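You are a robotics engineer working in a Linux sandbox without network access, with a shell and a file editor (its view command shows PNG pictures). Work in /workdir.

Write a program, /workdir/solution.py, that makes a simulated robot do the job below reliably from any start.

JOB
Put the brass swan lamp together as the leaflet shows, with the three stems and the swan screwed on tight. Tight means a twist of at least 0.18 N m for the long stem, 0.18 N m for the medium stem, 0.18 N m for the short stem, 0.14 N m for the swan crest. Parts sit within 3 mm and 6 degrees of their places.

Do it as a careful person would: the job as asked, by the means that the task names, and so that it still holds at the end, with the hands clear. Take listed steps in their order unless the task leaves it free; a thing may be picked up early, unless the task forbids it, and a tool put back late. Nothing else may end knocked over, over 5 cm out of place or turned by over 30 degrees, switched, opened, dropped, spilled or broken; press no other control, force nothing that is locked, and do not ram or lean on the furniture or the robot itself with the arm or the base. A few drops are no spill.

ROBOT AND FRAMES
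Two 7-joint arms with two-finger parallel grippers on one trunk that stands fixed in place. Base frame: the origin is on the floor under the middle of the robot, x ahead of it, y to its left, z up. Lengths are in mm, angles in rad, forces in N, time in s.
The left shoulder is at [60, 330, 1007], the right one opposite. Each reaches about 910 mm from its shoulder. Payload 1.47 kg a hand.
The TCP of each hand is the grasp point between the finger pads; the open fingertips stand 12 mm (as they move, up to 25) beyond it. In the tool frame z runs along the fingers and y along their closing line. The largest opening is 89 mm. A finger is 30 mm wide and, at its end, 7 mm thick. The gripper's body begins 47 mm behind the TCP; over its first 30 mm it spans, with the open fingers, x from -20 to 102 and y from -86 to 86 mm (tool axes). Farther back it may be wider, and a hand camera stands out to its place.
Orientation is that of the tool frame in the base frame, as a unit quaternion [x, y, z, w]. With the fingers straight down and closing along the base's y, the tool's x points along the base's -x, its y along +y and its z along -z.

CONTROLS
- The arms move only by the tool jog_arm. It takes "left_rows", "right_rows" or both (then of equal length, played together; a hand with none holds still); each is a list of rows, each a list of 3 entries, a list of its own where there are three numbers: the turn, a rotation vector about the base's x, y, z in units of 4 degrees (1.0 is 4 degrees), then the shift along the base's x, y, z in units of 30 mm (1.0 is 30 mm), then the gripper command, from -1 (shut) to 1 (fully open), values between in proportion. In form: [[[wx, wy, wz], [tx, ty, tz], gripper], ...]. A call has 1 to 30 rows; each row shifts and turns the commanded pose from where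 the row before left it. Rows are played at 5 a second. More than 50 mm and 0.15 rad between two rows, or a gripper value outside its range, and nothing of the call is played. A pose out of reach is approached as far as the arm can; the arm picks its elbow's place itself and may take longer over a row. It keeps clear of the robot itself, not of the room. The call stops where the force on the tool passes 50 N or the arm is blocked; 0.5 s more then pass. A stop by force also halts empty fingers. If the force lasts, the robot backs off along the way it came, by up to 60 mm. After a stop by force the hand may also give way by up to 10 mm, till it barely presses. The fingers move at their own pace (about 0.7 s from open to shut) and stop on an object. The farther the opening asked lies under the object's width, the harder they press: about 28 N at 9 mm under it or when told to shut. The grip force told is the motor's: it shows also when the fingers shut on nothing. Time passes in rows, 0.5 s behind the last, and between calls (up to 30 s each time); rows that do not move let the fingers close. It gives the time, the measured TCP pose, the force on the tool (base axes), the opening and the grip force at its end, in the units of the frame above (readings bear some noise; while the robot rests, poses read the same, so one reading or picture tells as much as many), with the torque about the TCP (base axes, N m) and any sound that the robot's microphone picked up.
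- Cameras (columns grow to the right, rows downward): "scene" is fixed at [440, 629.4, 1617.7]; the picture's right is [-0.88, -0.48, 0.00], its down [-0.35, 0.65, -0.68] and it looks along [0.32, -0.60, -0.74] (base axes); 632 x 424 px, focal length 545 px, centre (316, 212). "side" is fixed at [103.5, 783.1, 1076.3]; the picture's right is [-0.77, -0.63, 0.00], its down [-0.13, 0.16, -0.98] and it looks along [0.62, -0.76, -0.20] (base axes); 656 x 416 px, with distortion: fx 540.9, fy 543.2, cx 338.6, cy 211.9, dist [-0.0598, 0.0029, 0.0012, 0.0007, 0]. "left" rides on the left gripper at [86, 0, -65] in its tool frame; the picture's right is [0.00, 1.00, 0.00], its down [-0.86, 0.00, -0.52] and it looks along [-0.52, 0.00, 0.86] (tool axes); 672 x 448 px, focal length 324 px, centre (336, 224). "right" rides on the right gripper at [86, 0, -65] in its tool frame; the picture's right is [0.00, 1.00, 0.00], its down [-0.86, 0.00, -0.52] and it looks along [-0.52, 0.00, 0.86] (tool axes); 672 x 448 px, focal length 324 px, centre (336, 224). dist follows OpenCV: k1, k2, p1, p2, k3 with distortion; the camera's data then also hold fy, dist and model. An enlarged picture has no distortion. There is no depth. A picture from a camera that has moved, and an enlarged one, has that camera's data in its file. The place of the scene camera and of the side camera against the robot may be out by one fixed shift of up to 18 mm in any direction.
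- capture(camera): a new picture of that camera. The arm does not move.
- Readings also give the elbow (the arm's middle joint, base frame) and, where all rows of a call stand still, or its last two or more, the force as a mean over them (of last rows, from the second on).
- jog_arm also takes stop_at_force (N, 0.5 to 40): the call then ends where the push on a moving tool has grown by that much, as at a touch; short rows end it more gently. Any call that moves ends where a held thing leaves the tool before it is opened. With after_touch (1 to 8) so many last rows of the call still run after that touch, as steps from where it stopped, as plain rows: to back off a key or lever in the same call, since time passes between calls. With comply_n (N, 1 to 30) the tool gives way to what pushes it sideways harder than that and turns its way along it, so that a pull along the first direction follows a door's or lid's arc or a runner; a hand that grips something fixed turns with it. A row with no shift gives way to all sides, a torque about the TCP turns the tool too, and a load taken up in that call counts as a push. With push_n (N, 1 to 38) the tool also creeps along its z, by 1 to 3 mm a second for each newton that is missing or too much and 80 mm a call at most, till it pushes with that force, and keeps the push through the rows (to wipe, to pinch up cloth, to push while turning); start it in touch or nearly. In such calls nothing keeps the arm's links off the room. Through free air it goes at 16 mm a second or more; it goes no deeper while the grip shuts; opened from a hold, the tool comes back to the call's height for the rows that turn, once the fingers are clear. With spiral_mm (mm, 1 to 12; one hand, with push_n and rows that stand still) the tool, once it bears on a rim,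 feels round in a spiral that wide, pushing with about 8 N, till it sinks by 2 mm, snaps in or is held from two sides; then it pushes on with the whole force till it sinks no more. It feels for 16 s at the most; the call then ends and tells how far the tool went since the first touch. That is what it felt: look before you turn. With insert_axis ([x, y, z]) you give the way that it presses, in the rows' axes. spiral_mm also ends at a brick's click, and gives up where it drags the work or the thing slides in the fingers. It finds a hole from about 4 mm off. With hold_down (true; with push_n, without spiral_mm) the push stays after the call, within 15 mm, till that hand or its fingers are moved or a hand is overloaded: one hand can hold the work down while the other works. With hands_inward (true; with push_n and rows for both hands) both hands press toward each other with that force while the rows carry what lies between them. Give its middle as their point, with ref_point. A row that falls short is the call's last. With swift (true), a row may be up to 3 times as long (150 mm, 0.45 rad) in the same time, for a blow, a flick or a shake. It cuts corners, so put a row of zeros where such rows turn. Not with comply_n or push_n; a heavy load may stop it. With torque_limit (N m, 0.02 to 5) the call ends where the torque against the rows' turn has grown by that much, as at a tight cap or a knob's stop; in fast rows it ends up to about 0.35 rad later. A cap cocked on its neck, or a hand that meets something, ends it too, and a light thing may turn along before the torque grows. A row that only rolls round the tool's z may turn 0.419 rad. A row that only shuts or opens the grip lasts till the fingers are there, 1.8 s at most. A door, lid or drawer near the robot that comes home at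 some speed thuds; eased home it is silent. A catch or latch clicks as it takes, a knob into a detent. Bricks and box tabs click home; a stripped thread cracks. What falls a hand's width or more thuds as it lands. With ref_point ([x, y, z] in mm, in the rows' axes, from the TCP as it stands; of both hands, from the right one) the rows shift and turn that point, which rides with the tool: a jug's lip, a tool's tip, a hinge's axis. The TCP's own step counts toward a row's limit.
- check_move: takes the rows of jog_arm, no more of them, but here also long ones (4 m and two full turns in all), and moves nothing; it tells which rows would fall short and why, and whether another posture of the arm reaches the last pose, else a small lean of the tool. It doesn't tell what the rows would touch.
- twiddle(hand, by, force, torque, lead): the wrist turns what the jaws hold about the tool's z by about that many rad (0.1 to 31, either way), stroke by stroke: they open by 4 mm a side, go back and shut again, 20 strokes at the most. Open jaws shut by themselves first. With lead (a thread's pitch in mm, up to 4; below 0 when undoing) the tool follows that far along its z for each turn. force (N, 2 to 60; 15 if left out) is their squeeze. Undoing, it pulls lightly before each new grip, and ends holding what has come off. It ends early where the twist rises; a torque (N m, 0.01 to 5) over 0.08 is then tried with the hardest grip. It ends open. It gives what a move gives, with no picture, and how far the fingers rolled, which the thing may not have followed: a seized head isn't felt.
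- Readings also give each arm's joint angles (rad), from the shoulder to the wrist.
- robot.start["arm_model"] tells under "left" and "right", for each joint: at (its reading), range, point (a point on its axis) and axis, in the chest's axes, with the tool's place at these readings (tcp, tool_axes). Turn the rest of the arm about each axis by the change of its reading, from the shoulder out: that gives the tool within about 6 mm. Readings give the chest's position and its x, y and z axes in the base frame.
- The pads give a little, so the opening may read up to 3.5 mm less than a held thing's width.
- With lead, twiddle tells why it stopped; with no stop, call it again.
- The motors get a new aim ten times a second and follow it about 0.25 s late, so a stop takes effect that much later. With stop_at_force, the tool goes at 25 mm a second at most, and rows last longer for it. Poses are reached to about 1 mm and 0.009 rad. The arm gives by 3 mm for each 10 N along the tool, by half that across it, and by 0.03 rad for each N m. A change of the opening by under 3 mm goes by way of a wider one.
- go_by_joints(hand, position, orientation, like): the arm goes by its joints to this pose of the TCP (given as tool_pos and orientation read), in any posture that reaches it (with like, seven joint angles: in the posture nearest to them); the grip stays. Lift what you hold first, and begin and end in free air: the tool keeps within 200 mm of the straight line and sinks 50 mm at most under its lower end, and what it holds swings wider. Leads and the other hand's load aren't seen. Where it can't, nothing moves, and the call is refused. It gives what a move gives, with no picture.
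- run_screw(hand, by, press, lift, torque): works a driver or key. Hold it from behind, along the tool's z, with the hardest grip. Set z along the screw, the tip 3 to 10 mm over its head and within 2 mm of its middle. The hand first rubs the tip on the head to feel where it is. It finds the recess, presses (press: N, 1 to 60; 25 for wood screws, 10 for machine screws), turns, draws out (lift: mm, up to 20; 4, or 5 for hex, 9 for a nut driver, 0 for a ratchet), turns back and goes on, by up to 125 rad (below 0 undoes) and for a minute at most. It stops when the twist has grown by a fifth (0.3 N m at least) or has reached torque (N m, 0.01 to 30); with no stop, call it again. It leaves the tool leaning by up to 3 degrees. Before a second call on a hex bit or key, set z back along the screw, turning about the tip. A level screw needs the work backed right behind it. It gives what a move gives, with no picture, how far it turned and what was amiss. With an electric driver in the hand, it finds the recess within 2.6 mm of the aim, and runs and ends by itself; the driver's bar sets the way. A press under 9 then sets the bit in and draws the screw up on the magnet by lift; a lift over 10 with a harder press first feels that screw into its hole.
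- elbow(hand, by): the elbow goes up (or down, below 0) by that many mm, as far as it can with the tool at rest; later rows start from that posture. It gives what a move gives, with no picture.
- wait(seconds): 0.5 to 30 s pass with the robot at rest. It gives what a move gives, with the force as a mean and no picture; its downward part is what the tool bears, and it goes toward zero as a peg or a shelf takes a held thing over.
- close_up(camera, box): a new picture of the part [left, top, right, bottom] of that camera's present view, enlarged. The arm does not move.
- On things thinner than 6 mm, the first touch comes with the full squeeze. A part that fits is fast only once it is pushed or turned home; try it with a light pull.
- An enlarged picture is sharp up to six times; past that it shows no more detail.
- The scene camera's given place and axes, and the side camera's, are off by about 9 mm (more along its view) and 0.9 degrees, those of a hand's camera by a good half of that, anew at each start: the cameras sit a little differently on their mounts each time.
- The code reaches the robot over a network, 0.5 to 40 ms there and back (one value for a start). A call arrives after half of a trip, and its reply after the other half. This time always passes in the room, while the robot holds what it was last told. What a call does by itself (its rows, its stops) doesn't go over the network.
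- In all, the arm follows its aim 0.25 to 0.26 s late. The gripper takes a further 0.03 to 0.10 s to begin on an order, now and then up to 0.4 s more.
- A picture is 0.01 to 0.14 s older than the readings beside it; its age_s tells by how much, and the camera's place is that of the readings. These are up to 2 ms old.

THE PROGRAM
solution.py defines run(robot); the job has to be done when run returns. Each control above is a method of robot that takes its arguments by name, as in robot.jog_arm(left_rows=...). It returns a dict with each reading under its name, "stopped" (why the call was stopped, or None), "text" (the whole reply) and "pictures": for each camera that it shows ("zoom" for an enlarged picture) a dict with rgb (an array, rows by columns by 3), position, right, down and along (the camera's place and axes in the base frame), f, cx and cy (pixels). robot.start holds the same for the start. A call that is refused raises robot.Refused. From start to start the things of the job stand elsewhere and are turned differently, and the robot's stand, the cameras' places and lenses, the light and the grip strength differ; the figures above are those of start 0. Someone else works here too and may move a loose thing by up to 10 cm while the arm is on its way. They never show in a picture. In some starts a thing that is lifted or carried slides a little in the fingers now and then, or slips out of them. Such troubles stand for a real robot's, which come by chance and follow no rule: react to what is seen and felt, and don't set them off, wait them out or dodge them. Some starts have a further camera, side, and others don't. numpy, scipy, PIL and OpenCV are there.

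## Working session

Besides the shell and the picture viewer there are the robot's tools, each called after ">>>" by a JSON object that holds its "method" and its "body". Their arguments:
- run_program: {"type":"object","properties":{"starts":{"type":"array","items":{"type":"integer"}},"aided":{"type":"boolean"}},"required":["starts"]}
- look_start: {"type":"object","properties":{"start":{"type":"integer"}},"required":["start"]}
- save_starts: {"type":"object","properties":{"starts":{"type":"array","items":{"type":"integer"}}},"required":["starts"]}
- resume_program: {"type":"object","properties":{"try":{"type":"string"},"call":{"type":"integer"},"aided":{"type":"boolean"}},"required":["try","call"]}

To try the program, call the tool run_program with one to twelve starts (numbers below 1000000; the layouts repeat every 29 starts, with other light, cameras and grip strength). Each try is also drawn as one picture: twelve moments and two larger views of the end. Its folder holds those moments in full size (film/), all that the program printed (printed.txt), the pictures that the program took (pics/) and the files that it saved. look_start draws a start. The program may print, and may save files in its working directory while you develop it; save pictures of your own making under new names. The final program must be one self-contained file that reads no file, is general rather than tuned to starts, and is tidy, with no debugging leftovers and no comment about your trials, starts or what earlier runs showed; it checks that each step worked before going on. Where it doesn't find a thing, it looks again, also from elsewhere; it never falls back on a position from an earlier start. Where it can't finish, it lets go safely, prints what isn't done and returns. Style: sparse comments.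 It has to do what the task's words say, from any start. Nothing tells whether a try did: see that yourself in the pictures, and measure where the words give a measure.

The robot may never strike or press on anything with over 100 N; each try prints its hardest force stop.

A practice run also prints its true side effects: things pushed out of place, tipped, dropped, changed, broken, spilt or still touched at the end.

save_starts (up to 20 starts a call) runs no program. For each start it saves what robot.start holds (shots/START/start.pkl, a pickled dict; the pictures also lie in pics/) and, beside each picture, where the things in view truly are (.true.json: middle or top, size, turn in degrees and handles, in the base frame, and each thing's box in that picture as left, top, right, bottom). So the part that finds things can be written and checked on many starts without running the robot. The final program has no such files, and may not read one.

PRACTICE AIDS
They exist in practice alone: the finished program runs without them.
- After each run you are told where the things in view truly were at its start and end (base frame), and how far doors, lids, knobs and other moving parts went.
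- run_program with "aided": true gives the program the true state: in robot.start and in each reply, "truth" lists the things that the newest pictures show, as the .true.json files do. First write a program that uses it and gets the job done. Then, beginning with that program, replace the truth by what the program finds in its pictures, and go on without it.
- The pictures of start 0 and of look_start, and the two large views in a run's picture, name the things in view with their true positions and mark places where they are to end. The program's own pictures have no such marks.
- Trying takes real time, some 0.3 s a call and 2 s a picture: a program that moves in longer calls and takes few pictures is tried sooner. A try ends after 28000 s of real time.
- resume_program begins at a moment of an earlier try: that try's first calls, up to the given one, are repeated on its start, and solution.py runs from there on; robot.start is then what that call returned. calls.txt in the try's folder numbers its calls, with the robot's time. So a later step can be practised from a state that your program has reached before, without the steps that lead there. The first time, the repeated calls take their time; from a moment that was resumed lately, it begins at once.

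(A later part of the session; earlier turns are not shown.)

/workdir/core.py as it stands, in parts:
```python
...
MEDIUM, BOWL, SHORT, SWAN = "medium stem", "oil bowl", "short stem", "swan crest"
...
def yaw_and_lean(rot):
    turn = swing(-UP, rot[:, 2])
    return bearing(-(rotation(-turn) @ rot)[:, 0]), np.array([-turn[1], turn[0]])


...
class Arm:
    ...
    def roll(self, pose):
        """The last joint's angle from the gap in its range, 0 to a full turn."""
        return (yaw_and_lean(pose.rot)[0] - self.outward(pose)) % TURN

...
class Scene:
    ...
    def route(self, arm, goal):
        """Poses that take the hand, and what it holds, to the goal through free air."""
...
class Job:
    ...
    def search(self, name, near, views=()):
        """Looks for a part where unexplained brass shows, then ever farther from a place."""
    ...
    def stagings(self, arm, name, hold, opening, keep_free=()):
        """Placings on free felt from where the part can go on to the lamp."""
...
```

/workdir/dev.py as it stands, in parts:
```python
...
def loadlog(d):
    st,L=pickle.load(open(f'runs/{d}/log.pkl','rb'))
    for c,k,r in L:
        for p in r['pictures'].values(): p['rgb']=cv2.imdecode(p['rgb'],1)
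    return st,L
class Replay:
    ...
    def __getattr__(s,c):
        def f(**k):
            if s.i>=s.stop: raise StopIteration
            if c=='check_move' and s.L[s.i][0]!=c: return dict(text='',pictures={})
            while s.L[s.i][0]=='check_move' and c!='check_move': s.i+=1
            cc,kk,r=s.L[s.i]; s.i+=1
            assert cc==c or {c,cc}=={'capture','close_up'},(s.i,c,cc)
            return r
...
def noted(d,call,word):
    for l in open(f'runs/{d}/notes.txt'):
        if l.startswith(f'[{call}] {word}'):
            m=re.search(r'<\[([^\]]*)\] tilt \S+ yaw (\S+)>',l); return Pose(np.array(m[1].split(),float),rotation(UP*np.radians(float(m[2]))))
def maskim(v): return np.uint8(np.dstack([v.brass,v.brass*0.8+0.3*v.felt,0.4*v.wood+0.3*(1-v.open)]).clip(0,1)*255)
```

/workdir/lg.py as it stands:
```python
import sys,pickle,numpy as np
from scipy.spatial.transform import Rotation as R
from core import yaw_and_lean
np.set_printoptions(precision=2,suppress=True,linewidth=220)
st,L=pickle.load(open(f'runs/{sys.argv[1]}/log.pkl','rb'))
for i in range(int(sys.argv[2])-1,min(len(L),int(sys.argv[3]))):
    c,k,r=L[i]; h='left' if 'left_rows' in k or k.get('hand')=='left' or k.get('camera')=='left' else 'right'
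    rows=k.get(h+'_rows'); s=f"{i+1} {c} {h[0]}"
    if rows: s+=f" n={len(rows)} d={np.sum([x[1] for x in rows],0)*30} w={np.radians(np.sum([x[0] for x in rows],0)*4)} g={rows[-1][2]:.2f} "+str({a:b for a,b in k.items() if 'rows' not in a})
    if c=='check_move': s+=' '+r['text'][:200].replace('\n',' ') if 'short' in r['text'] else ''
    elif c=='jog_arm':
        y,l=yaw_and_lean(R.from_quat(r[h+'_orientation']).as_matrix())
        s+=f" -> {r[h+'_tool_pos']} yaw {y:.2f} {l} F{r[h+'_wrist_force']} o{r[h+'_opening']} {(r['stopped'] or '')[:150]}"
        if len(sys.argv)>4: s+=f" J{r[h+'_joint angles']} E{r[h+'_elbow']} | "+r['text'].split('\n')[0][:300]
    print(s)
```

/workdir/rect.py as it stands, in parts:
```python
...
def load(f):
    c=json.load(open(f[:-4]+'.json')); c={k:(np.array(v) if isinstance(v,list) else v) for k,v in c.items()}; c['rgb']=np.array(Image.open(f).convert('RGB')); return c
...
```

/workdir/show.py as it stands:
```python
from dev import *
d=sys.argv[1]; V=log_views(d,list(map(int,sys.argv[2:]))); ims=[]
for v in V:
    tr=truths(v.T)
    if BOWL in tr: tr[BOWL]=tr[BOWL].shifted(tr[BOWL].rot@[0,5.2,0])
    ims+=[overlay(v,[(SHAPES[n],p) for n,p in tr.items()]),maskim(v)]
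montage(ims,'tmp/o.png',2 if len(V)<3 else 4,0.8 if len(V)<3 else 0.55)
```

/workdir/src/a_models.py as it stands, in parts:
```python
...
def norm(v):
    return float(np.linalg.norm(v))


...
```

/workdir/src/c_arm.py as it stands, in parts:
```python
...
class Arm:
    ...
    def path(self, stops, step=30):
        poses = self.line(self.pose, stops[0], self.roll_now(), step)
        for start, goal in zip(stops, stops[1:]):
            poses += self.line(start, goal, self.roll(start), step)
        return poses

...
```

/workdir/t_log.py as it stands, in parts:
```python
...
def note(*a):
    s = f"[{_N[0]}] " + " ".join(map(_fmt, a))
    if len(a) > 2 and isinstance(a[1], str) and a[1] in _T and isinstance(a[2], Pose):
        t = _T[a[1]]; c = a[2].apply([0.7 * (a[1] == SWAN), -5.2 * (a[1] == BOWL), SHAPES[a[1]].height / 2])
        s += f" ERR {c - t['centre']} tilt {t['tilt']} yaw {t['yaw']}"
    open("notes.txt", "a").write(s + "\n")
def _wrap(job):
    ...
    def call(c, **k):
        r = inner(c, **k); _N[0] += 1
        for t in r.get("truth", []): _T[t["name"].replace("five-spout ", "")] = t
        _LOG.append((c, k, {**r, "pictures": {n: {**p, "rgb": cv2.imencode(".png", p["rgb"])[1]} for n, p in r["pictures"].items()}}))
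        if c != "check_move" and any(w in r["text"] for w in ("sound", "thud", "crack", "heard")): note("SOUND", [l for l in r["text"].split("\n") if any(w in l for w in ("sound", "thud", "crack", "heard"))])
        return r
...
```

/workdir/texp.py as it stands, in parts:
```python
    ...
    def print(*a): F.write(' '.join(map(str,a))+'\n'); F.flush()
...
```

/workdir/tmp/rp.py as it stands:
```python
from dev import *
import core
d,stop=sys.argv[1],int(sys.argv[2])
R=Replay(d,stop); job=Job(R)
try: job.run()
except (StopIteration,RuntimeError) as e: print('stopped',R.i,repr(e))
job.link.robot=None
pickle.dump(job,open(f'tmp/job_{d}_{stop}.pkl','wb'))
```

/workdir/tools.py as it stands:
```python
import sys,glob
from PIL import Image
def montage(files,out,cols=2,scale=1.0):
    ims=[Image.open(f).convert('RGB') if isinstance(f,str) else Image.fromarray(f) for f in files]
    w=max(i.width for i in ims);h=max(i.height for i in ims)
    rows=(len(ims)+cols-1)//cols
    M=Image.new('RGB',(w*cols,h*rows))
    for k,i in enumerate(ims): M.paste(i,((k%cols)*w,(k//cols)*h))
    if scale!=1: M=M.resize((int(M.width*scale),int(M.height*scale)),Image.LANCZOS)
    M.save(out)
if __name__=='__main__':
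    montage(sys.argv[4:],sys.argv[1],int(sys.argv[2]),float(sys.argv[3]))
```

>>> {"method": "run_program", "body": {"starts": [18,24,15,16,17,19,20,25,26,27,35,39], "aided": true}}

```text
start 18: the program ran to its end; ended at 1148 s after 712 calls; force stops 0; side effects: none; picture: runs/023_start18/film.png
truly, at the start (base frame, mm): lamp foot middle [599.0, -1.0, 789.0], turned -93.0 degrees; drip dish middle [693.0, 188.0, 767.0], turned -92.0 degrees; lotus collar middle [561.0, 281.0, 764.0], turned -92.0 degrees; five-spout oil bowl middle [677.0, -182.0, 769.0], turned -92.0 degrees; long stem middle [464.0, -128.0, 806.0], turned 131.0 degrees; medium stem middle [765.0, -199.0, 801.0], turned 65.0 degrees; short stem middle [709.0, -332.0, 779.0], turned -12.0 degrees; swan crest middle [782.0, 11.0, 785.0], turned -50.0 degrees; green felt board middle [623.0, 10.0, 753.0], turned -92.0 degrees
truly, at the end (base frame, mm): lamp foot middle [566.0, -22.0, 789.0], turned -94.0 degrees; drip dish middle [567.0, -22.0, 802.0], turned -95.0 degrees; lotus collar middle [567.0, -22.0, 892.0], turned -125.0 degrees; five-spout oil bowl middle [561.0, -21.0, 964.0], turned -90.0 degrees; long stem middle [566.0, -22.0, 859.0], turned 108.0 degrees; medium stem middle [566.0, -22.0, 941.0], turned 44.0 degrees; short stem middle [566.0, -22.0, 996.0], turned -2.0 degrees; swan crest middle [565.0, -21.0, 1036.0], turned -20.0 degrees
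The lamp is assembled and tight.

start 24: the program ran to its end; ended at 1139 s after 730 calls; force stops 0; side effects: none; picture: runs/023_start24/film.png
truly, at the start (base frame, mm): lamp foot middle [625.0, 64.0, 789.0], turned 90.0 degrees; drip dish middle [676.0, 211.0, 767.0], turned -89.0 degrees; lotus collar middle [540.0, 299.0, 764.0], turned -89.0 degrees; five-spout oil bowl middle [676.0, -159.0, 769.0], turned -89.0 degrees; long stem middle [468.0, 101.0, 806.0], turned 125.0 degrees; medium stem middle [618.0, -277.0, 801.0], turned -75.0 degrees; short stem middle [493.0, 7.0, 779.0], turned 161.0 degrees; swan crest middle [775.0, -28.0, 785.0], turned -149.0 degrees; green felt board middle [614.0, 30.0, 753.0], turned -89.0 degrees
truly, at the end (base frame, mm): lamp foot middle [586.0, 73.0, 789.0], turned 88.0 degrees; drip dish middle [586.0, 74.0, 802.0], turned -86.0 degrees; lotus collar middle [587.0, 73.0, 892.0], turned -140.0 degrees; five-spout oil bowl middle [581.0, 73.0, 964.0], turned -77.0 degrees; long stem middle [586.0, 73.0, 859.0], turned 107.0 degrees; medium stem middle [586.0, 73.0, 941.0], turned -77.0 degrees; short stem middle [586.0, 73.0, 996.0], turned 82.0 degrees; swan crest middle [587.0, 74.0, 1036.0], turned -154.0 degrees
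Trying again: the lotus collar slipped out of the fingers.
Trying again: the lotus collar slipped out of the fingers.
Trying again: the lotus collar slipped out of the fingers.
The lamp is assembled and tight.

start 15: the program ran to its end; ended at 1019 s after 656 calls; force stops 0; side effects: none; picture: runs/023_start15/film.png
truly, at the start (base frame, mm): lamp foot middle [596.0, -12.0, 789.0], turned 115.0 degrees; drip dish middle [758.0, 117.0, 767.0], turned -89.0 degrees; lotus collar middle [622.0, 205.0, 764.0], turned -89.0 degrees; five-spout oil bowl middle [756.0, -253.0, 769.0], turned -89.0 degrees; long stem middle [712.0, 235.0, 806.0], turned -72.0 degrees; medium stem middle [575.0, -276.0, 801.0], turned -46.0 degrees; short stem middle [725.0, -437.0, 779.0], turned 62.0 degrees; swan crest middle [703.0, -154.0, 785.0], turned -44.0 degrees; green felt board middle [694.0, -64.0, 753.0], turned -89.0 degrees
truly, at the end (base frame, mm): lamp foot middle [598.0, -10.0, 789.0], turned 113.0 degrees; drip dish middle [598.0, -11.0, 802.0], turned -106.0 degrees; lotus collar middle [598.0, -11.0, 892.0], turned -96.0 degrees; five-spout oil bowl middle [593.0, -11.0, 964.0], turned -92.0 degrees; long stem middle [598.0, -10.0, 859.0], turned -125.0 degrees; medium stem middle [598.0, -10.0, 941.0], turned -59.0 degrees; short stem middle [598.0, -10.0, 996.0], turned 65.0 degrees; swan crest middle [596.0, -11.0, 1036.0], turned 23.0 degrees
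Trying again: the lotus collar did not go onto the stud.
The lamp is assembled and tight.

start 16: the program ran to its end; ended at 1069 s after 686 calls; force stops 0; side effects: none; picture: runs/023_start16/film.png
truly, at the start (base frame, mm): lamp foot middle [445.0, 113.0, 789.0], turned 66.0 degrees; drip dish middle [630.0, 205.0, 767.0], turned -91.0 degrees; lotus collar middle [496.0, 298.0, 764.0], turned -91.0 degrees; five-spout oil bowl middle [617.0, -164.0, 769.0], turned -91.0 degrees; long stem middle [401.0, -81.0, 806.0], turned 179.0 degrees; medium stem middle [524.0, -250.0, 801.0], turned -73.0 degrees; short stem middle [546.0, -383.0, 779.0], turned -112.0 degrees; swan crest middle [398.0, -224.0, 785.0], turned 141.0 degrees; green felt board middle [561.0, 27.0, 753.0], turned -91.0 degrees
truly, at the end (base frame, mm): lamp foot middle [446.0, 113.0, 789.0], turned 65.0 degrees; drip dish middle [447.0, 113.0, 802.0], turned -70.0 degrees; lotus collar middle [446.0, 113.0, 892.0], turned -128.0 degrees; five-spout oil bowl middle [441.0, 113.0, 964.0], turned -89.0 degrees; long stem middle [446.0, 113.0, 859.0], turned 151.0 degrees; medium stem middle [446.0, 113.0, 941.0], turned -74.0 degrees; short stem middle [446.0, 113.0, 996.0], turned -92.0 degrees; swan crest middle [447.0, 112.0, 1036.0], turned 144.0 degrees
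The lamp is assembled and tight.

start 17: the program ran to its end; ended at 1026 s after 653 calls; force stops 0; side effects: none; picture: runs/023_start17/film.png
truly, at the start (base frame, mm): lamp foot middle [511.0, -151.0, 789.0], turned -50.0 degrees; drip dish middle [691.0, 15.0, 767.0], turned -90.0 degrees; lotus collar middle [557.0, 106.0, 764.0], turned -90.0 degrees; five-spout oil bowl middle [683.0, -355.0, 769.0], turned -90.0 degrees; long stem middle [491.0, 74.0, 806.0], turned 78.0 degrees; medium stem middle [501.0, -449.0, 801.0], turned -122.0 degrees; short stem middle [707.0, -162.0, 779.0], turned -39.0 degrees; swan crest middle [668.0, -573.0, 785.0], turned 44.0 degrees; green felt board middle [625.0, -165.0, 753.0], turned -90.0 degrees
truly, at the end (base frame, mm): lamp foot middle [511.0, -151.0, 789.0], turned -50.0 degrees; drip dish middle [511.0, -151.0, 802.0], turned -76.0 degrees; lotus collar middle [510.0, -151.0, 892.0], turned -143.0 degrees; five-spout oil bowl middle [506.0, -150.0, 964.0], turned -91.0 degrees; long stem middle [511.0, -151.0, 859.0], turned 49.0 degrees; medium stem middle [511.0, -151.0, 941.0], turned -131.0 degrees; short stem middle [511.0, -151.0, 996.0], turned -80.0 degrees; swan crest middle [509.0, -151.0, 1036.0], turned 23.0 degrees
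The lamp is assembled and tight.

start 19: the program ran to its end; ended at 1058 s after 661 calls; force stops 0; side effects: none; picture: runs/023_start19/film.png
truly, at the start (base frame, mm): lamp foot middle [652.0, 85.0, 789.0], turned 174.0 degrees; drip dish middle [749.0, 232.0, 767.0], turned -93.0 degrees; lotus collar middle [619.0, 329.0, 764.0], turned -93.0 degrees; five-spout oil bowl middle [724.0, -137.0, 769.0], turned -93.0 degrees; long stem middle [577.0, 267.0, 806.0], turned -98.0 degrees; medium stem middle [561.0, -107.0, 801.0], turned -171.0 degrees; short stem middle [736.0, -313.0, 779.0], turned -82.0 degrees; swan crest middle [513.0, -38.0, 785.0], turned 49.0 degrees; green felt board middle [674.0, 55.0, 753.0], turned -93.0 degrees
truly, at the end (base frame, mm): lamp foot middle [580.0, 78.0, 789.0], turned 179.0 degrees; drip dish middle [579.0, 78.0, 802.0], turned -128.0 degrees; lotus collar middle [580.0, 78.0, 892.0], turned -110.0 degrees; five-spout oil bowl middle [575.0, 77.0, 964.0], turned -81.0 degrees; long stem middle [580.0, 78.0, 859.0], turned -147.0 degrees; medium stem middle [580.0, 78.0, 941.0], turned -133.0 degrees; short stem middle [580.0, 78.0, 996.0], turned -87.0 degrees; swan crest middle [581.0, 77.0, 1036.0], turned 159.0 degrees
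The lamp is assembled and tight.

start 20: the program ran to its end; ended at 1083 s after 697 calls; force stops 0; side effects: none; picture: runs/023_start20/film.png
truly, at the start (base frame, mm): lamp foot middle [591.0, 52.0, 789.0], turned -89.0 degrees; drip dish middle [603.0, 232.0, 767.0], turned -89.0 degrees; lotus collar middle [467.0, 320.0, 764.0], turned -89.0 degrees; five-spout oil bowl middle [604.0, -138.0, 769.0], turned -89.0 degrees; long stem middle [436.0, 108.0, 806.0], turned 144.0 degrees; medium stem middle [679.0, -268.0, 801.0], turned -19.0 degrees; short stem middle [456.0, -174.0, 779.0], turned -135.0 degrees; swan crest middle [423.0, -273.0, 785.0], turned -8.0 degrees; green felt board middle [541.0, 51.0, 753.0], turned -89.0 degrees
truly, at the end (base frame, mm): lamp foot middle [568.0, 48.0, 789.0], turned -91.0 degrees; drip dish middle [568.0, 48.0, 802.0], turned -119.0 degrees; lotus collar middle [568.0, 48.0, 892.0], turned -125.0 degrees; five-spout oil bowl middle [563.0, 46.0, 964.0], turned -67.0 degrees; long stem middle [568.0, 48.0, 859.0], turned 118.0 degrees; medium stem middle [568.0, 48.0, 941.0], turned 39.0 degrees; short stem middle [568.0, 48.0, 996.0], turned -140.0 degrees; swan crest middle [567.0, 47.0, 1036.0], turned 39.0 degrees
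The lamp is assembled and tight.

start 25: the program ran to its end; ended at 1012 s after 643 calls; force stops 0; side effects: none; picture: runs/023_start25/film.png
truly, at the start (base frame, mm): lamp foot middle [615.0, -90.0, 789.0], turned -99.0 degrees; drip dish middle [644.0, 124.0, 767.0], turned -92.0 degrees; lotus collar middle [512.0, 218.0, 764.0], turned -92.0 degrees; five-spout oil bowl middle [628.0, -245.0, 769.0], turned -92.0 degrees; long stem middle [472.0, -58.0, 806.0], turned 37.0 degrees; medium stem middle [470.0, -265.0, 801.0], turned 161.0 degrees; short stem middle [527.0, -307.0, 779.0], turned 82.0 degrees; swan crest middle [694.0, -350.0, 785.0], turned -60.0 degrees; green felt board middle [574.0, -54.0, 753.0], turned -92.0 degrees
truly, at the end (base frame, mm): lamp foot middle [571.0, -37.0, 789.0], turned -104.0 degrees; drip dish middle [571.0, -36.0, 802.0], turned -82.0 degrees; lotus collar middle [571.0, -36.0, 892.0], turned -123.0 degrees; five-spout oil bowl middle [566.0, -36.0, 964.0], turned -91.0 degrees; long stem middle [571.0, -37.0, 859.0], turned 32.0 degrees; medium stem middle [571.0, -37.0, 941.0], turned 165.0 degrees; short stem middle [571.0, -37.0, 996.0], turned 70.0 degrees; swan crest middle [570.0, -38.0, 1036.0], turned 39.0 degrees
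The lamp is assembled and tight.

start 26: the program ran to its end; ended at 1140 s after 737 calls; force stops 0; side effects: none; picture: runs/023_start26/film.png
truly, at the start (base frame, mm): lamp foot middle [586.0, 3.0, 789.0], turned 73.0 degrees; drip dish middle [730.0, 219.0, 767.0], turned -89.0 degrees; lotus collar middle [594.0, 308.0, 764.0], turned -89.0 degrees; five-spout oil bowl middle [728.0, -151.0, 769.0], turned -89.0 degrees; long stem middle [533.0, 326.0, 806.0], turned 50.0 degrees; medium stem middle [511.0, 151.0, 801.0], turned 115.0 degrees; short stem middle [647.0, -208.0, 779.0], turned 130.0 degrees; swan crest middle [670.0, -324.0, 785.0], turned -64.0 degrees; green felt board middle [667.0, 39.0, 753.0], turned -89.0 degrees
truly, at the end (base frame, mm): lamp foot middle [569.0, 35.0, 789.0], turned 75.0 degrees; drip dish middle [569.0, 34.0, 802.0], turned -105.0 degrees; lotus collar middle [569.0, 35.0, 892.0], turned -83.0 degrees; five-spout oil bowl middle [564.0, 35.0, 964.0], turned -95.0 degrees; long stem middle [569.0, 35.0, 859.0], turned -5.0 degrees; medium stem middle [569.0, 35.0, 941.0], turned 86.0 degrees; short stem middle [569.0, 35.0, 996.0], turned 76.0 degrees; swan crest middle [567.0, 34.0, 1036.0], turned 23.0 degrees
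Trying again: the long stem did not go onto the stud.
Trying again: the lotus collar is no longer where it was.
The lamp is assembled and tight.

start 27: the program ran to its end; ended at 964 s after 605 calls; force stops 0; side effects: none; picture: runs/023_start27/film.png
truly, at the start (base frame, mm): lamp foot middle [494.0, 9.0, 789.0], turned 23.0 degrees; drip dish middle [660.0, 266.0, 767.0], turned -91.0 degrees; lotus collar middle [526.0, 357.0, 764.0], turned -91.0 degrees; five-spout oil bowl middle [652.0, -104.0, 769.0], turned -91.0 degrees; long stem middle [602.0, 385.0, 806.0], turned 108.0 degrees; medium stem middle [741.0, 7.0, 801.0], turned -84.0 degrees; short stem middle [635.0, 123.0, 779.0], turned 155.0 degrees; swan crest middle [442.0, -230.0, 785.0], turned -127.0 degrees; green felt board middle [594.0, 87.0, 753.0], turned -91.0 degrees
truly, at the end (base frame, mm): lamp foot middle [493.0, 10.0, 789.0], turned 23.0 degrees; drip dish middle [492.0, 10.0, 802.0], turned -118.0 degrees; lotus collar middle [492.0, 9.0, 892.0], turned -143.0 degrees; five-spout oil bowl middle [488.0, 9.0, 964.0], turned -75.0 degrees; long stem middle [493.0, 10.0, 859.0], turned 42.0 degrees; medium stem middle [493.0, 10.0, 941.0], turned -109.0 degrees; short stem middle [493.0, 10.0, 996.0], turned 91.0 degrees; swan crest middle [494.0, 10.0, 1036.0], turned -156.0 degrees
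The lamp is assembled and tight.

start 35: the program ran to its end; ended at 1065 s after 705 calls; force stops 0; side effects: lamp spire is still touched; picture: runs/023_start35/film.png
truly, at the start (base frame, mm): lamp foot middle [648.0, -224.0, 789.0], turned 100.0 degrees; drip dish middle [659.0, -6.0, 767.0], turned -91.0 degrees; lotus collar middle [525.0, 87.0, 764.0], turned -91.0 degrees; five-spout oil bowl middle [646.0, -375.0, 769.0], turned -91.0 degrees; long stem middle [510.0, 18.0, 806.0], turned -101.0 degrees; medium stem middle [444.0, -42.0, 801.0], turned 149.0 degrees; short stem middle [492.0, -136.0, 779.0], turned 26.0 degrees; swan crest middle [492.0, -250.0, 785.0], turned -130.0 degrees; green felt board middle [590.0, -184.0, 753.0], turned -91.0 degrees
truly, at the end (base frame, mm): lamp foot middle [586.0, -127.0, 789.0], turned 101.0 degrees; drip dish middle [585.0, -126.0, 802.0], turned -96.0 degrees; lotus collar middle [586.0, -127.0, 892.0], turned -123.0 degrees; five-spout oil bowl middle [580.0, -126.0, 964.0], turned -99.0 degrees; long stem middle [586.0, -127.0, 859.0], turned -166.0 degrees; medium stem middle [586.0, -127.0, 941.0], turned 109.0 degrees; short stem middle [560.0, -552.0, 1073.0], turned -88.0 degrees; swan crest middle [492.0, -250.0, 785.0], turned -130.0 degrees
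Trying again: the drip dish slipped out of the fingers.
Trying again: the oil bowl is no longer where it was.
Trying again: the short stem slipped out of the fingers.
Trying again: the lamp was no longer where it had been.
Trying again: the lamp was no longer where it had been.
Trying again: the lamp was no longer where it had been.
Trying again: the lamp was no longer where it had been.
Trying again: the lamp was no longer where it had been.
Stopped: the lamp was no longer where it had been. Not done: short stem, swan crest.

start 39: the program ran to its end; ended at 1109 s after 719 calls; force stops 0; side effects: none; picture: runs/023_start39/film.png
truly, at the start (base frame, mm): lamp foot middle [496.0, -112.0, 789.0], turned -11.0 degrees; drip dish middle [677.0, 141.0, 767.0], turned -88.0 degrees; lotus collar middle [539.0, 226.0, 764.0], turned -88.0 degrees; five-spout oil bowl middle [686.0, -229.0, 769.0], turned -88.0 degrees; long stem middle [487.0, 24.0, 806.0], turned 60.0 degrees; medium stem middle [608.0, -441.0, 801.0], turned -123.0 degrees; short stem middle [752.0, -354.0, 779.0], turned -133.0 degrees; swan crest middle [519.0, -275.0, 785.0], turned 23.0 degrees; green felt board middle [619.0, -41.0, 753.0], turned -88.0 degrees
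truly, at the end (base frame, mm): lamp foot middle [498.0, -113.0, 789.0], turned -14.0 degrees; drip dish middle [499.0, -113.0, 802.0], turned -71.0 degrees; lotus collar middle [497.0, -113.0, 892.0], turned -119.0 degrees; five-spout oil bowl middle [493.0, -112.0, 964.0], turned -102.0 degrees; long stem middle [498.0, -113.0, 859.0], turned -2.0 degrees; medium stem middle [498.0, -113.0, 941.0], turned -137.0 degrees; short stem middle [498.0, -113.0, 996.0], turned -148.0 degrees; swan crest middle [497.0, -112.0, 1036.0], turned -18.0 degrees
The lamp is assembled and tight.
```

```bash
cd /workdir && grep -v twist runs/023_start35/notes.txt | grep -B4 -A22 "short stem slipped" | sed -E 's/ +/ /g' | cut -c1-190; tail -5 runs/023_start35/notes.txt | cut -c1-200
```

```text
[530] confirm short stem <[ 490.8 -136.08 759.21] tilt 0.0 yaw 1> 0.99 [-1.19 -0.37 -0. ] ERR [-1.2 -0.08 1.71] tilt 0 yaw 26.0
[533] confirm short stem <[ 490.78 -136.13 759.21] tilt 0.0 yaw 1> 1.00 [-0.02 -0.05 -0. ] ERR [-1.22 -0.13 1.71] tilt 0 yaw 26.0
[534] gripped 21.10 (0.50, -0.90, -0.30) [0.26 1.26 0.64]
[537] inhand short stem <[ 491.05 -135.23 784.25] tilt 0.7 yaw -1> 1.00 [-0.98 1.6 0.46] [-0.1 -0.05 1.67] 21.10 ERR [ 0.03 -0.5 0.75] tilt 2 yaw 26.0
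[540] TROUBLE the short stem slipped out of the fingers
[552] locate short stem <[ 472.38 -144.61 753.45] tilt 42.2 yaw -5> 0.15 2 ERR [ 9.06 29.96 -0.61] tilt 95 yaw -23.0
[561] locate short stem <[ 483.87 -148.93 772.28] tilt 95.0 yaw 5> 0.97 2 ERR [0.15 0.74 0.41] tilt 95 yaw -23.0
[561] located short stem <[ 483.87 -148.93 772.28] tilt 95.0 yaw 5> ERR [0.15 0.74 0.41] tilt 95 yaw -23.0
[562] grasp short stem right (-1.89, [0.07 0.2 ]) 4.14 [29.78 -0. 22.64] 46 place (0.07, [1.45 0.1 ]) 5.73
[568] confirm short stem <[ 483.91 -149.04 772.28] tilt 95.0 yaw 6> 1.00 [ 0.04 -0.12 -0. ] ERR [0.24 0.6 0.41] tilt 95 yaw -23.0
[571] confirm short stem <[ 483.63 -149.1 772.28] tilt 95.0 yaw 6> 1.00 [-0.28 -0.06 0. ] ERR [-0.05 0.55 0.41] tilt 95 yaw -23.0
[572] gripped 22.20 (-0.30, -0.60, -0.70) [ 1.05 -0.48 -0.58]
[575] inhand short stem <[ 483.92 -147.66 797.12] tilt 94.6 yaw 5> 0.99 [0.61 0.66 0.38] [ 0.02 -0.39 -1.54] 22.20 ERR [0.73 0.82 0.4 ] tilt 95 yaw -22.0
[581] inhand short stem <[ 587.71 -125.42 999.89] tilt 0.3 yaw 15> 0.93 [-1.34 0.31 0.98] [-0.07 -0.17 -0.21] 22.20 ERR [0.67 0.47 0.39] tilt 1 yaw 141.0
[583] lampcheck [0. 0. 0.] 0.00
[591] lamp lamp foot <[ 585.86 -126.21 759.25] tilt 0.0 yaw 0> 0.77 right 2 [-0. -0.02 -0. ] ERR [-0.14 0.79 1.25] tilt 0 yaw 101.0
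[591] TROUBLE the lamp was no longer where it had been
[593] inhand short stem <[ 619.43 -205.82 1059.49] tilt 62.1 yaw 135> 1.00 [-0.98 -0.37 0.63] [ 0. -0.63 0.51] 22.20 ERR [ 0.1 1.71 -0.45] tilt 63 yaw -132.0
[599] inhand short stem <[ 583.26 -125.06 999.77] tilt 0.9 yaw 15> 0.94 [ 1.05 0.42 -0.7 ] [ 0.03 -0.42 0.45] 21.50 ERR [0.02 0.7 0.26] tilt 1 yaw 136.0
[601] lampcheck [0. 0. 0.] 0.00
[609] lamp lamp foot <[ 585.74 -126.3 759.25] tilt 0.0 yaw 0> 0.77 right 2 [-0.12 -0.09 -0. ] ERR [-0.26 0.7 1.25] tilt 0 yaw 101.0
[609] TROUBLE the lamp was no longer where it had been
[611] inhand short stem <[ 616.89 -206.5 1056.24] tilt 60.5 yaw 134> 0.96 [-1.33 -0.29 1.01] [-0. -0.71 0.5 ] 21.50 ERR [ 0.05 1.91 -0.16] tilt 62 yaw -135.0
[617] inhand short stem <[ 584.82 -126.67 996.98] tilt 0.5 yaw 15> 0.95 [ 1.31 0.05 -0.79] [ 0.03 0.29 -0.42] 21.50 ERR [0.93 0.48 0.48] tilt 1 yaw 136.0
[619] lampcheck [0. 0. 0.] 0.00
[627] lamp lamp foot <[ 585.8 -126.33 759.25] tilt 0.0 yaw 0> 0.75 right 2 [ 0.06 -0.03 -0. ] ERR [-0.2 0.67 1.25] tilt 0 yaw 101.0
[627] TROUBLE the lamp was no longer where it had been
[689] untwist right (-2.56, -0.72, 1.54, 1.36, 0.74, 1.74, -0.46)
[693] lamp lamp foot <[ 585.82 -126.22  759.25] tilt 0.0 yaw 0> 0.77 right 2 [ 0.01  0.02 -0.  ] ERR [-0.18  0.78  1.25] tilt 0 yaw 101.0
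[695] inhand short stem <[ 615.5  -206.44 1049.16] tilt 44.5 yaw 127> 0.75 [ 0.81 -0.63 -0.26] [ 0.02 -0.45  0.08] 21.20 ERR [ 0.22  0.68 -1.51] tilt 33 yaw -125.0
[697] untwist right (-2.57, -0.73, 1.54, 1.36, 0.75, 1.74, -0.47)
[697] end 1064.90 cpu 101.94
```

```bash
cd /workdir && for r in 15 26; do grep -B8 "did not go" runs/023_start$r/notes.txt | sed -E 's/ +/ /g' | cut -c1-200; echo; done;  grep -E "collar|gripped" runs/023_start24/notes.txt | grep -v -E "confirm|locate " | sed -E 's/ +/ /g' | cut -c1-170 | tail -n +4 | head -22
```

```text
[240] gripped 48.50 (-1.20, -0.40, -0.80) [-0.08 -0.65 -0.32]
[243] inhand lotus collar <[620.99 204.99 782.32] tilt 0.4 yaw 0> 0.99 [-1.23 0.68 1.07] [-0.23 -0.32 0.8 ] 48.50 ERR [ 0.03 -0.01 -0.68] tilt 0 yaw -90.0
[248] inhand lotus collar <[597.76 -10.99 921.46] tilt 0.5 yaw -15> 0.99 [-0.23 0.07 0.06] [0.05 0.31 0.03] 48.50 ERR [-0.27 0.05 -0.54] tilt 0 yaw -105.0
[250] lampcheck [ 0.18 -0.06 -0. ] 0.87
[257] touch lotus collar <[597.09 -13.35 905.97] tilt 0.2 yaw -15> [ 0.47 -1.04 19.07] (-0.70, -0.40, -1.50) ERR [ 0.11 -0.35 -0.03] tilt 1 yaw -105.0
[258] spiral it sank and bears again, or is held from two sides; the comm [-0.13 0.36 9.67] (0.20, -0.20, -2.40)
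[259] press [-0.13 0.36 9.47] (0.60, 0.90, -0.10)
[269] lamp lamp foot <[596.6 -12.55 758.9 ] tilt 0.0 yaw 0> 0.66 left 2 [-0.11 -0.23 -0. ] ERR [ 0.6 -0.55 0.9 ] tilt 0 yaw 115.0
[269] TROUBLE the lotus collar did not go onto the stud

[160] confirm long stem <[532.69 326.06 758.72] tilt 0.0 yaw 14> 0.92 [ 0.1 -0.02 -0. ] ERR [-0.31 0.06 0.72] tilt 0 yaw 50.0
[161] gripped 29.40 (0.20, 0.40, -0.60) [-1.55 -1.09 -0.73]
[164] inhand long stem <[532.58 326.44 783.73] tilt 1.1 yaw 15> 0.92 [-1.01 -0.19 0.4 ] [ 0.98 0.17 -0.95] 29.40 ERR [-0.78 -0.44 -0.28] tilt 1 yaw 50.0
[169] inhand long stem <[569.43 34.08 833.97] tilt 0.7 yaw 16> 0.84 [ 0.88 0.39 -0.05] [-0. 0.42 -0.23] 29.40 ERR [-0.12 0.01 -0.03] tilt 0 yaw 50.0
[171] lampcheck [-0.24 -0.05 -0. ] 0.94
[173] touch long stem <[568.56 33.66 816.16] tilt 0.3 yaw 15> [-0.25 0.31 -0.58] (-2.40, -0.50, -2.90) ERR [-0.3 -0.17 0.16] tilt 0 yaw 49.0
[174] spiral None [-5.45 2.91 0.52] (0.20, -4.80, 0.70)
[183] lamp lamp foot <[569.02 33.41 758.74] tilt 0.0 yaw 0> 0.79 left 2 [-0.01 -0.22 -0. ] ERR [ 0.02 -0.59 0.74] tilt 0 yaw 76.0
[183] TROUBLE the long stem did not go onto the stud

[83] gripped 7.50 (0.30, 0.50, -0.10) [ 0.08 -0.33 -0.32]
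[114] gripped 25.40 (0.90, -0.90, -0.20) [ 0.57 0.44 -0.42]
[157] gripped 29.30 (-0.40, 1.00, 0.20) [0.55 0.57 0.16]
[244] located lotus collar <[540.89 298.94 759.3 ] tilt 0.0 yaw 1> ERR [ 0.89 -0.06 1.3 ] tilt 0 yaw -89.0
[245] grasp lotus collar left (-3.13, [ 0. -0.]) 3.22 [ 0. 0. 25.11] 72 place (2.62, [ 0. -0.]) 3.07
[254] gripped 50.00 (-0.40, 0.00, 0.70) [ 0.31 0.46 -0.02]
[257] inhand lotus collar <[540.65 299.56 783.13] tilt 0.5 yaw 1> 0.99 [-0.67 -0.43 0.55] [ 0.26 -0.32 0.06] 50.00 ERR [0.69 0.52 1.13] tilt 0 yaw -89.0
[260] TROUBLE the lotus collar slipped out of the fingers
[271] located lotus collar <[540.41 300.32 759.31] tilt 0.0 yaw -2> ERR [0.41 0.32 1.31] tilt 0 yaw -92.0
[272] grasp lotus collar left (3.11, [ 0. -0.]) 3.17 [-0. 0. 25.11] 72 place (2.62, [ 0. -0.]) 3.07
[281] gripped 49.80 (0.40, 0.50, -0.60) [-1.51 0.48 0.58]
[284] inhand lotus collar <[540.64 300.78 783.05] tilt 0.5 yaw -2> 1.00 [-0.64 -0.83 0.64] [ 0.3 -0.37 0.26] 49.80 ERR [0.68 0.74 1.05] tilt 1 yaw -92.0
[287] TROUBLE the lotus collar slipped out of the fingers
[298] located lotus collar <[539.48 300.94 759.3 ] tilt 0.0 yaw -3> ERR [ 0.48 -0.06 1.3 ] tilt 0 yaw -93.0
[299] grasp lotus collar left (3.10, [ 0. -0.]) 3.16 [ 0. -0. 25.11] 72 place (2.62, [ 0. -0.]) 3.07
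[309] gripped 49.90 (0.00, -1.50, 0.30) [ 0.02 -0.44 -0.31]
[312] inhand lotus collar <[539.57 301.12 783.65] tilt 0.4 yaw -3> 0.99 [-0.48 0.04 0.63] [-0.22 -0.28 -0.02] 49.90 ERR [0.6 0.16 0.65] tilt 0 yaw -93.0
[315] TROUBLE the lotus collar slipped out of the fingers
[326] located lotus collar <[539.06 294.72 759.31] tilt 0.0 yaw -1> ERR [ 1.06 -0.28 1.31] tilt 0 yaw -91.0
[327] grasp lotus collar left (-2.77, [ 0. -0.]) 3.58 [ 0. 0. 25.11] 72 place (2.75, [ 0. -0.]) 3.20
[336] gripped 48.30 (-0.20, -0.70, 0.70) [-0.16 -0.32 -0.72]
[339] inhand lotus collar <[538.9 294.78 783.5 ] tilt 0.3 yaw -1> 1.00 [-1.22 0.48 0.8 ] [-0.12 -0.3 -0.16] 48.30 ERR [-0.08 0.8 0.5 ] tilt 0 yaw -91.0
```

```bash
cd /workdir && (./py tmp/rp.py 023_start35 695 2>&1 | tail -1) & cd /workdir && cat > tmp/t.py <<'E'
from dev import *
import glob,os
S=[]
for d in sorted(glob.glob('runs/019_*')+glob.glob('runs/02[23]*')):
    if not os.path.exists(d+'/log.pkl'): continue
    N=open(d+'/notes.txt').read().split('\n'); L=None
    for i,l in enumerate(N):
        if '] gripped' in l: g=l.split()[2]; gc=int(l[1:l.index(']')])
        if 'slipped' in l:
            L=L or pickle.load(open(d+'/log.pkl','rb'))[1]; c=int(l[1:l.index(']')]); r=L[c-1][2]
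            print(d[5:],l.split('the ')[1][:12],g,(r['stopped'] or '')[:18],'t',round(r['time']-L[gc-1][2]['time'],1))
        if '] touch' in l and '> [' in l and ('stem' in l or 'swan' in l) and 'spiral' in N[i+1]:
            a=float(re.search(r'> \[([^\]]*)\]',l)[1].split()[-1]); b=np.array(re.findall(r'\[([^\]]*)\]',N[i+1])[1].split(),float)
            S.append((a,b[2],norm(b[:2]),'N' if 'None' in N[i+1] else ''))
print(' '.join(f'{a:.1f}>{b:.1f}({c:.0f}{n})' for a,b,c,n in sorted(S)))
E
./py tmp/t.py; ./py show.py 023_start35 583; wait
```

```text
019_start8 drip dish sl 25.20  t 1.3
022_start21 lotus collar 49.80 stopped in row 8 ( t 5.1
022_start21 lotus collar 49.80 stopped in row 18  t 7.0
022_start22 lotus collar 48.40  t 2.5
022_start23 lotus collar 49.60 stopped in row 7 ( t 4.8
023_start24 lotus collar 50.00 stopped in row 8 ( t 4.8
023_start24 lotus collar 49.80 stopped in row 13  t 5.8
023_start24 lotus collar 49.90 stopped in row 8 ( t 4.8
023_start35 drip dish sl 25.90  t 1.3
023_start35 short stem s 21.10 stopped in row 7 ( t 4.8
-1.2>-1.3(1) -1.2>-1.3(1N) -1.1>-1.1(2) -1.0>-1.2(1) -0.9>-0.2(4N) -0.9>-0.9(1) -0.9>-1.0(0) -0.8>-0.8(1) -0.8>-0.7(2) -0.8>-0.8(1) -0.8>-0.8(1) -0.7>0.4(4N) -0.7>-0.7(0) -0.7>-0.8(1) -0.7>-0.8(1N) -0.6>-0.0(3) -0.6>0.5(6N) -0.6>-0.6(1) -0.5>-0.8(0N) -0.5>-0.6(0N) -0.5>-0.7(1) -0.5>-0.1(2N) -0.4>-0.5(0) -0.4>-0.6(1N) -0.4>-1.2(2N) -0.3>-0.3(0) -0.3>0.6(4N) -0.2>-0.3(0) -0.2>-0.2(0) -0.2>-0.2(1) -0.2>-0.1(3N) -0.2>-0.2(1) -0.2>-0.1(1N) -0.1>-0.2(1) -0.1>-0.2(3N) -0.1>-0.1(1) -0.1>-0.3(1N) -0.1>-0.5(1N) -0.1>-0.3(1N) -0.0>-0.1(1) -0.0>-0.0(1) 0.0>0.0(1) 0.1>-1.1(4N) 0.1>-0.2(2N) 0.1>0.1(1) 0.1>-0.1(0N) 0.1>0.0(1) 0.1>0.1(2) 0.2>0.1(1) 0.3>0.3(0) 0.5>0.4(0) 0.5>0.5(2) 0.5>0.5(1) 0.6>0.5(3N) 0.8>0.7(4N) 0.8>0.7(1) 1.2>-1.6(1) 1.4>-1.0(5N)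 1.6>-1.3(1N) 1.7>-1.0(2) 1.7>-1.2(1) 1.7>-1.8(2) 1.8>-1.5(1) 1.9>-1.1(0) 2.0>-0.9(1) 2.1>2.2(1N) 2.1>-0.8(1) 2.3>-1.2(0) 2.3>-0.1(1) 2.3>-0.6(1) 2.4>-0.8(1) 2.5>-1.1(1) 2.6>0.1(1) 2.7>-1.0(1) 3.3>-0.4(0) 3.5>-0.5(1) 3.6>0.6(2) 4.4>-0.2(1)
AssertionError: (645, 'go_by_joints', 'jog_arm')
```

View /workdir/tmp/o.png

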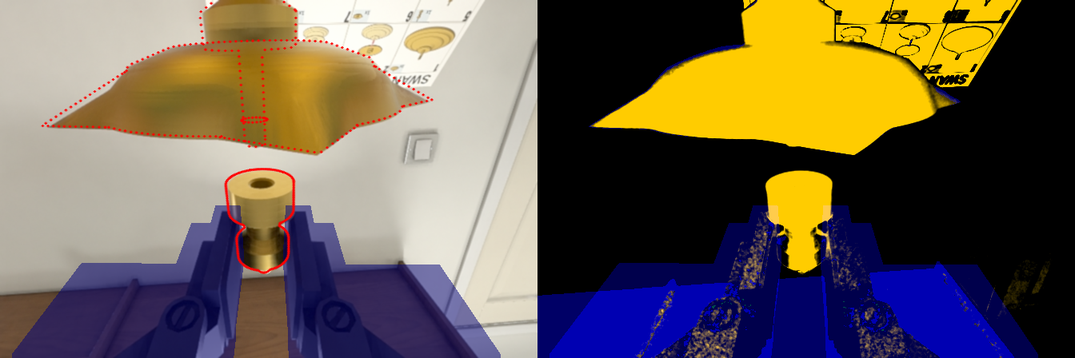

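```bash
cd /workdir && python3 - <<'E'
s=open('dev.py').read()
s=s.replace("            if c=='check_move' and s.L","            if c=='go_by_joints' and s.L[s.i][0]!=c: raise s.Refused('x')\n            if c=='check_move' and s.L")
open('dev.py','w').write(s)
s=open('t_log.py').read()
s=s.replace("        r = inner(c, **k); _N[0] += 1\n","        try: r = inner(c, **k); _N[0] += 1\n        except Trouble as e: note('REFUSED', str(e)); raise\n")
open('t_log.py','w').write(s)
E
./py lg.py 023_start35 628 646 j | cut -c1-230 | grep -v -E "wait|close_up|capture"; ./py lg.py 023_start35 694 697 j | cut -c1-230;  ./py tmp/rp.py 023_start35 695 2>&1 | tail -1
```

```text
630 check_move r n=20 d=[-44.92  62.25 -78.01] w=[-2.57 -2.37  2.86] g=-1.00 {}
631 check_move r n=21 d=[-44.92  62.25 -60.01] w=[-2.57 -2.37  2.86] g=-1.00 {}
632 jog_arm r n=30 d=[-34.55  47.88 -15.39] w=[-1.58 -1.93  2.58] g=-1.00 {} -> [575.6, -140.9, 1076.0] yaw -0.95 [1.06 0.15] F[-0.6, 0.4, -1.4] o21.5  J[-0.627, -0.372, 0.935, 2.503, -0.162, -0.19, -1.562] E[21.7, -249.3, 1293.9]
633 jog_arm r n=12 d=[-10.37  14.37 -44.62] w=[-0.99 -0.44  0.28] g=-1.00 {} -> [564.8, -126.8, 1029.4] yaw 0.06 [1.41 0.1 ] F[-0.6, -0.5, -0.5] o21.5  J[-1.22, -1.103, 1.491, 2.634, -0.14, -0.745, -1.93] E[20.5, -66.3, 1141.7] | 
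638 check_move r n=16 d=[-4.07 64.56 60.54] w=[ 0.45  1.13 -1.05] g=-1.00 {}
639 jog_arm r n=16 d=[-4.07 64.56 60.54] w=[ 0.45  1.13 -1.05] g=-1.00 {} -> [559.5, -62.8, 1091.4] yaw -1.20 [ 0.12 -0.33] F[0.2, 0.4, -1.9] o21.5  J[-1.806, -0.648, 1.983, 1.175, 0.236, 1.637, -1.651] E[151.9, -155.4, 1227.2] | 
642 check_move r n=25 d=[  -9.6 -482.     5.1] w=[ 0.47 -0.26 -2.31] g=-1.00 {}
643 jog_arm r n=25 d=[  -9.6 -482.     5.1] w=[ 0.47 -0.26 -2.31] g=-1.00 {} -> [549.1, -543.0, 1095.9] yaw 2.72 [0. 0.] F[0.6, 0.7, -1.0] o21.5  J[-2.562, -0.569, 1.707, 1.389, 0.569, 1.649, -0.361] E[227.0, -283.1, 1250.9] | tim
644 check_move r n=18 d=[ 61.77 352.34  -5.56] w=[ 0.28  0.26 -0.77] g=-1.00 {}
645 jog_arm r n=18 d=[ 61.77 352.34  -5.56] w=[ 0.28  0.26 -0.77] g=-1.00 {} -> [610.6, -193.1, 1091.0] yaw 1.94 [-0.13  0.33] F[0.7, -0.6, -1.0] o21.5  J[-2.347, -0.742, 1.812, 1.101, 1.035, 1.967, 1.005] E[242.8, -218.5, 1214.8]
694 wait r
695 close_up r
696 check_move r n=18 d=[ -59.2 -354.     5.9] w=[-0.28 -0.26  0.77] g=-1.00 {}
697 jog_arm r n=18 d=[ -59.2 -354.     5.9] w=[-0.28 -0.26  0.77] g=-1.00 {} -> [549.9, -546.9, 1095.8] yaw 2.73 [ 0.01 -0.  ] F[0.4, -0.4, -1.7] o21.2  J[-2.569, -0.733, 1.536, 1.363, 0.75, 1.744, -0.468] E[252.2, -267.7, 1226.8]
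stopped 695 StopIteration()
```

```bash
cd /workdir && cat > tmp/t.py <<'E'
from dev import *
import core
job=pickle.load(open('tmp/job_023_start35_695.pkl','rb'))
L=pickle.load(open('runs/023_start35/log.pkl','rb'))[1]; job.link.state=L[696][2]
core.Arm.can_follow=lambda s,p: True
arm=job.arms[1]; sc=job.scene
for pose,above,out in itertools.islice(job.stagings(arm,SHORT,arm.hold,46),14):
    try: r=len(sc.route(arm,above))
    except Trouble as e: r=e
    print(pose.pos,yaw_and_lean(pose.rot),round(arm.roll(pose),2),round((pose@arm.hold).tilt,2),r)
E
./py tmp/t.py; grep -h -A1 "untwist " runs/02[23]*/notes.txt | cut -c1-100 | head -20; cat texp.py | head -30
```

```text
[376] untwist right (1.82, -0.43, -1.92, 1.38, -0.41, 1.60, 0.27)
[377] untwisted (-0.23, 0.22, -0.22, 1.40, 0.04, 1.53, -0.03)
--
[1] untwist right (1.94, -0.35, -2.14, 1.38, -0.29, 1.57, 0.19)
[2] untwisted (-0.21, 0.23, -0.24, 1.39, 0.06, 1.53, -0.04)
--
[268] untwist left (2.08, -0.30, -2.33, 1.38, -0.21, 1.55, 0.14)
[270] inhand lotus collar <[ 553.17  546.7  1070.97] tilt 0.3 yaw 24> 0.99 [-0.84  0.93  1.28] [-0.1
[271] untwist left (2.08, -0.29, -2.33, 1.39, -0.21, 1.54, 0.14)
[275] inhand lotus collar <[568.42  51.55 920.13] tilt 0.2 yaw -30> 1.00 [-0.22 -1.07 -0.67] [0.18 0
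--
[287] untwist left (2.04, -0.30, -2.29, 1.40, -0.21, 1.55, 0.14)
[288] untwisted (-0.22, 0.22, -0.23, 1.41, 0.05, 1.52, -0.04)
--
[643] untwist right (-2.56, -0.57, 1.71, 1.39, 0.57, 1.65, -0.36)
[647] lamp lamp foot <[ 585.73 -126.49  759.25] tilt 0.0 yaw 0> 0.78 right 2 [-0.08 -0.16 -0.  ] ERR
--
[649] untwist right (-2.57, -0.59, 1.70, 1.37, 0.59, 1.66, -0.37)
[651] inhand short stem <[ 578.15 -556.09 1072.65] tilt 78.5 yaw -158> 0.94 [ 0.11 -0.3   0.82] [-0.
[652] untwist right (-2.57, -0.59, 1.70, 1.37, 0.59, 1.67, -0.37)
import numpy as np
from scipy.spatial.transform import Rotation as R
def run(robot):
    S=[robot.start]; h='left'; F=open('o.txt','w')
    def print(*a): F.write(' '.join(map(str,a))+'\n'); F.flush()
    def yaw(): 
        m=R.from_quat(S[0][h+'_orientation']).as_matrix(); return np.arctan2(m[1,0],m[0,0])
    def jog(rows,**k):
        S[0]=robot.jog_arm(left_rows=rows,**k); return S[0]
    def roll(a,g,step,dz=0,still=0,**k):
        n=int(abs(a)/step)+1
        return jog([[[0,0,np.degrees(a/n)/4],[0,0,dz/n/30],g]]*n+[[[0,0,0],[0,0,0],g]]*still,**k)
    def tr():
        r=robot.capture(camera=h); return [int(t['yaw']) for t in r['truth'] if 'stem' in t['name'] or 'crest' in t['name'] or 'foot' in t['name']]
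    def pr(t,*a):
        r=S[0]; print(t,round(np.degrees(yaw()),1),r[h+'_tool_pos'][2],r[h+'_wrist_force'],r[h+'_moment'][2],r[h+'_opening'],r[h+'_finger_force'],(r['stopped'] or '')[-60:],*a)
    Z=[0,0,0]; op=2*40/89-1
#BODY
```

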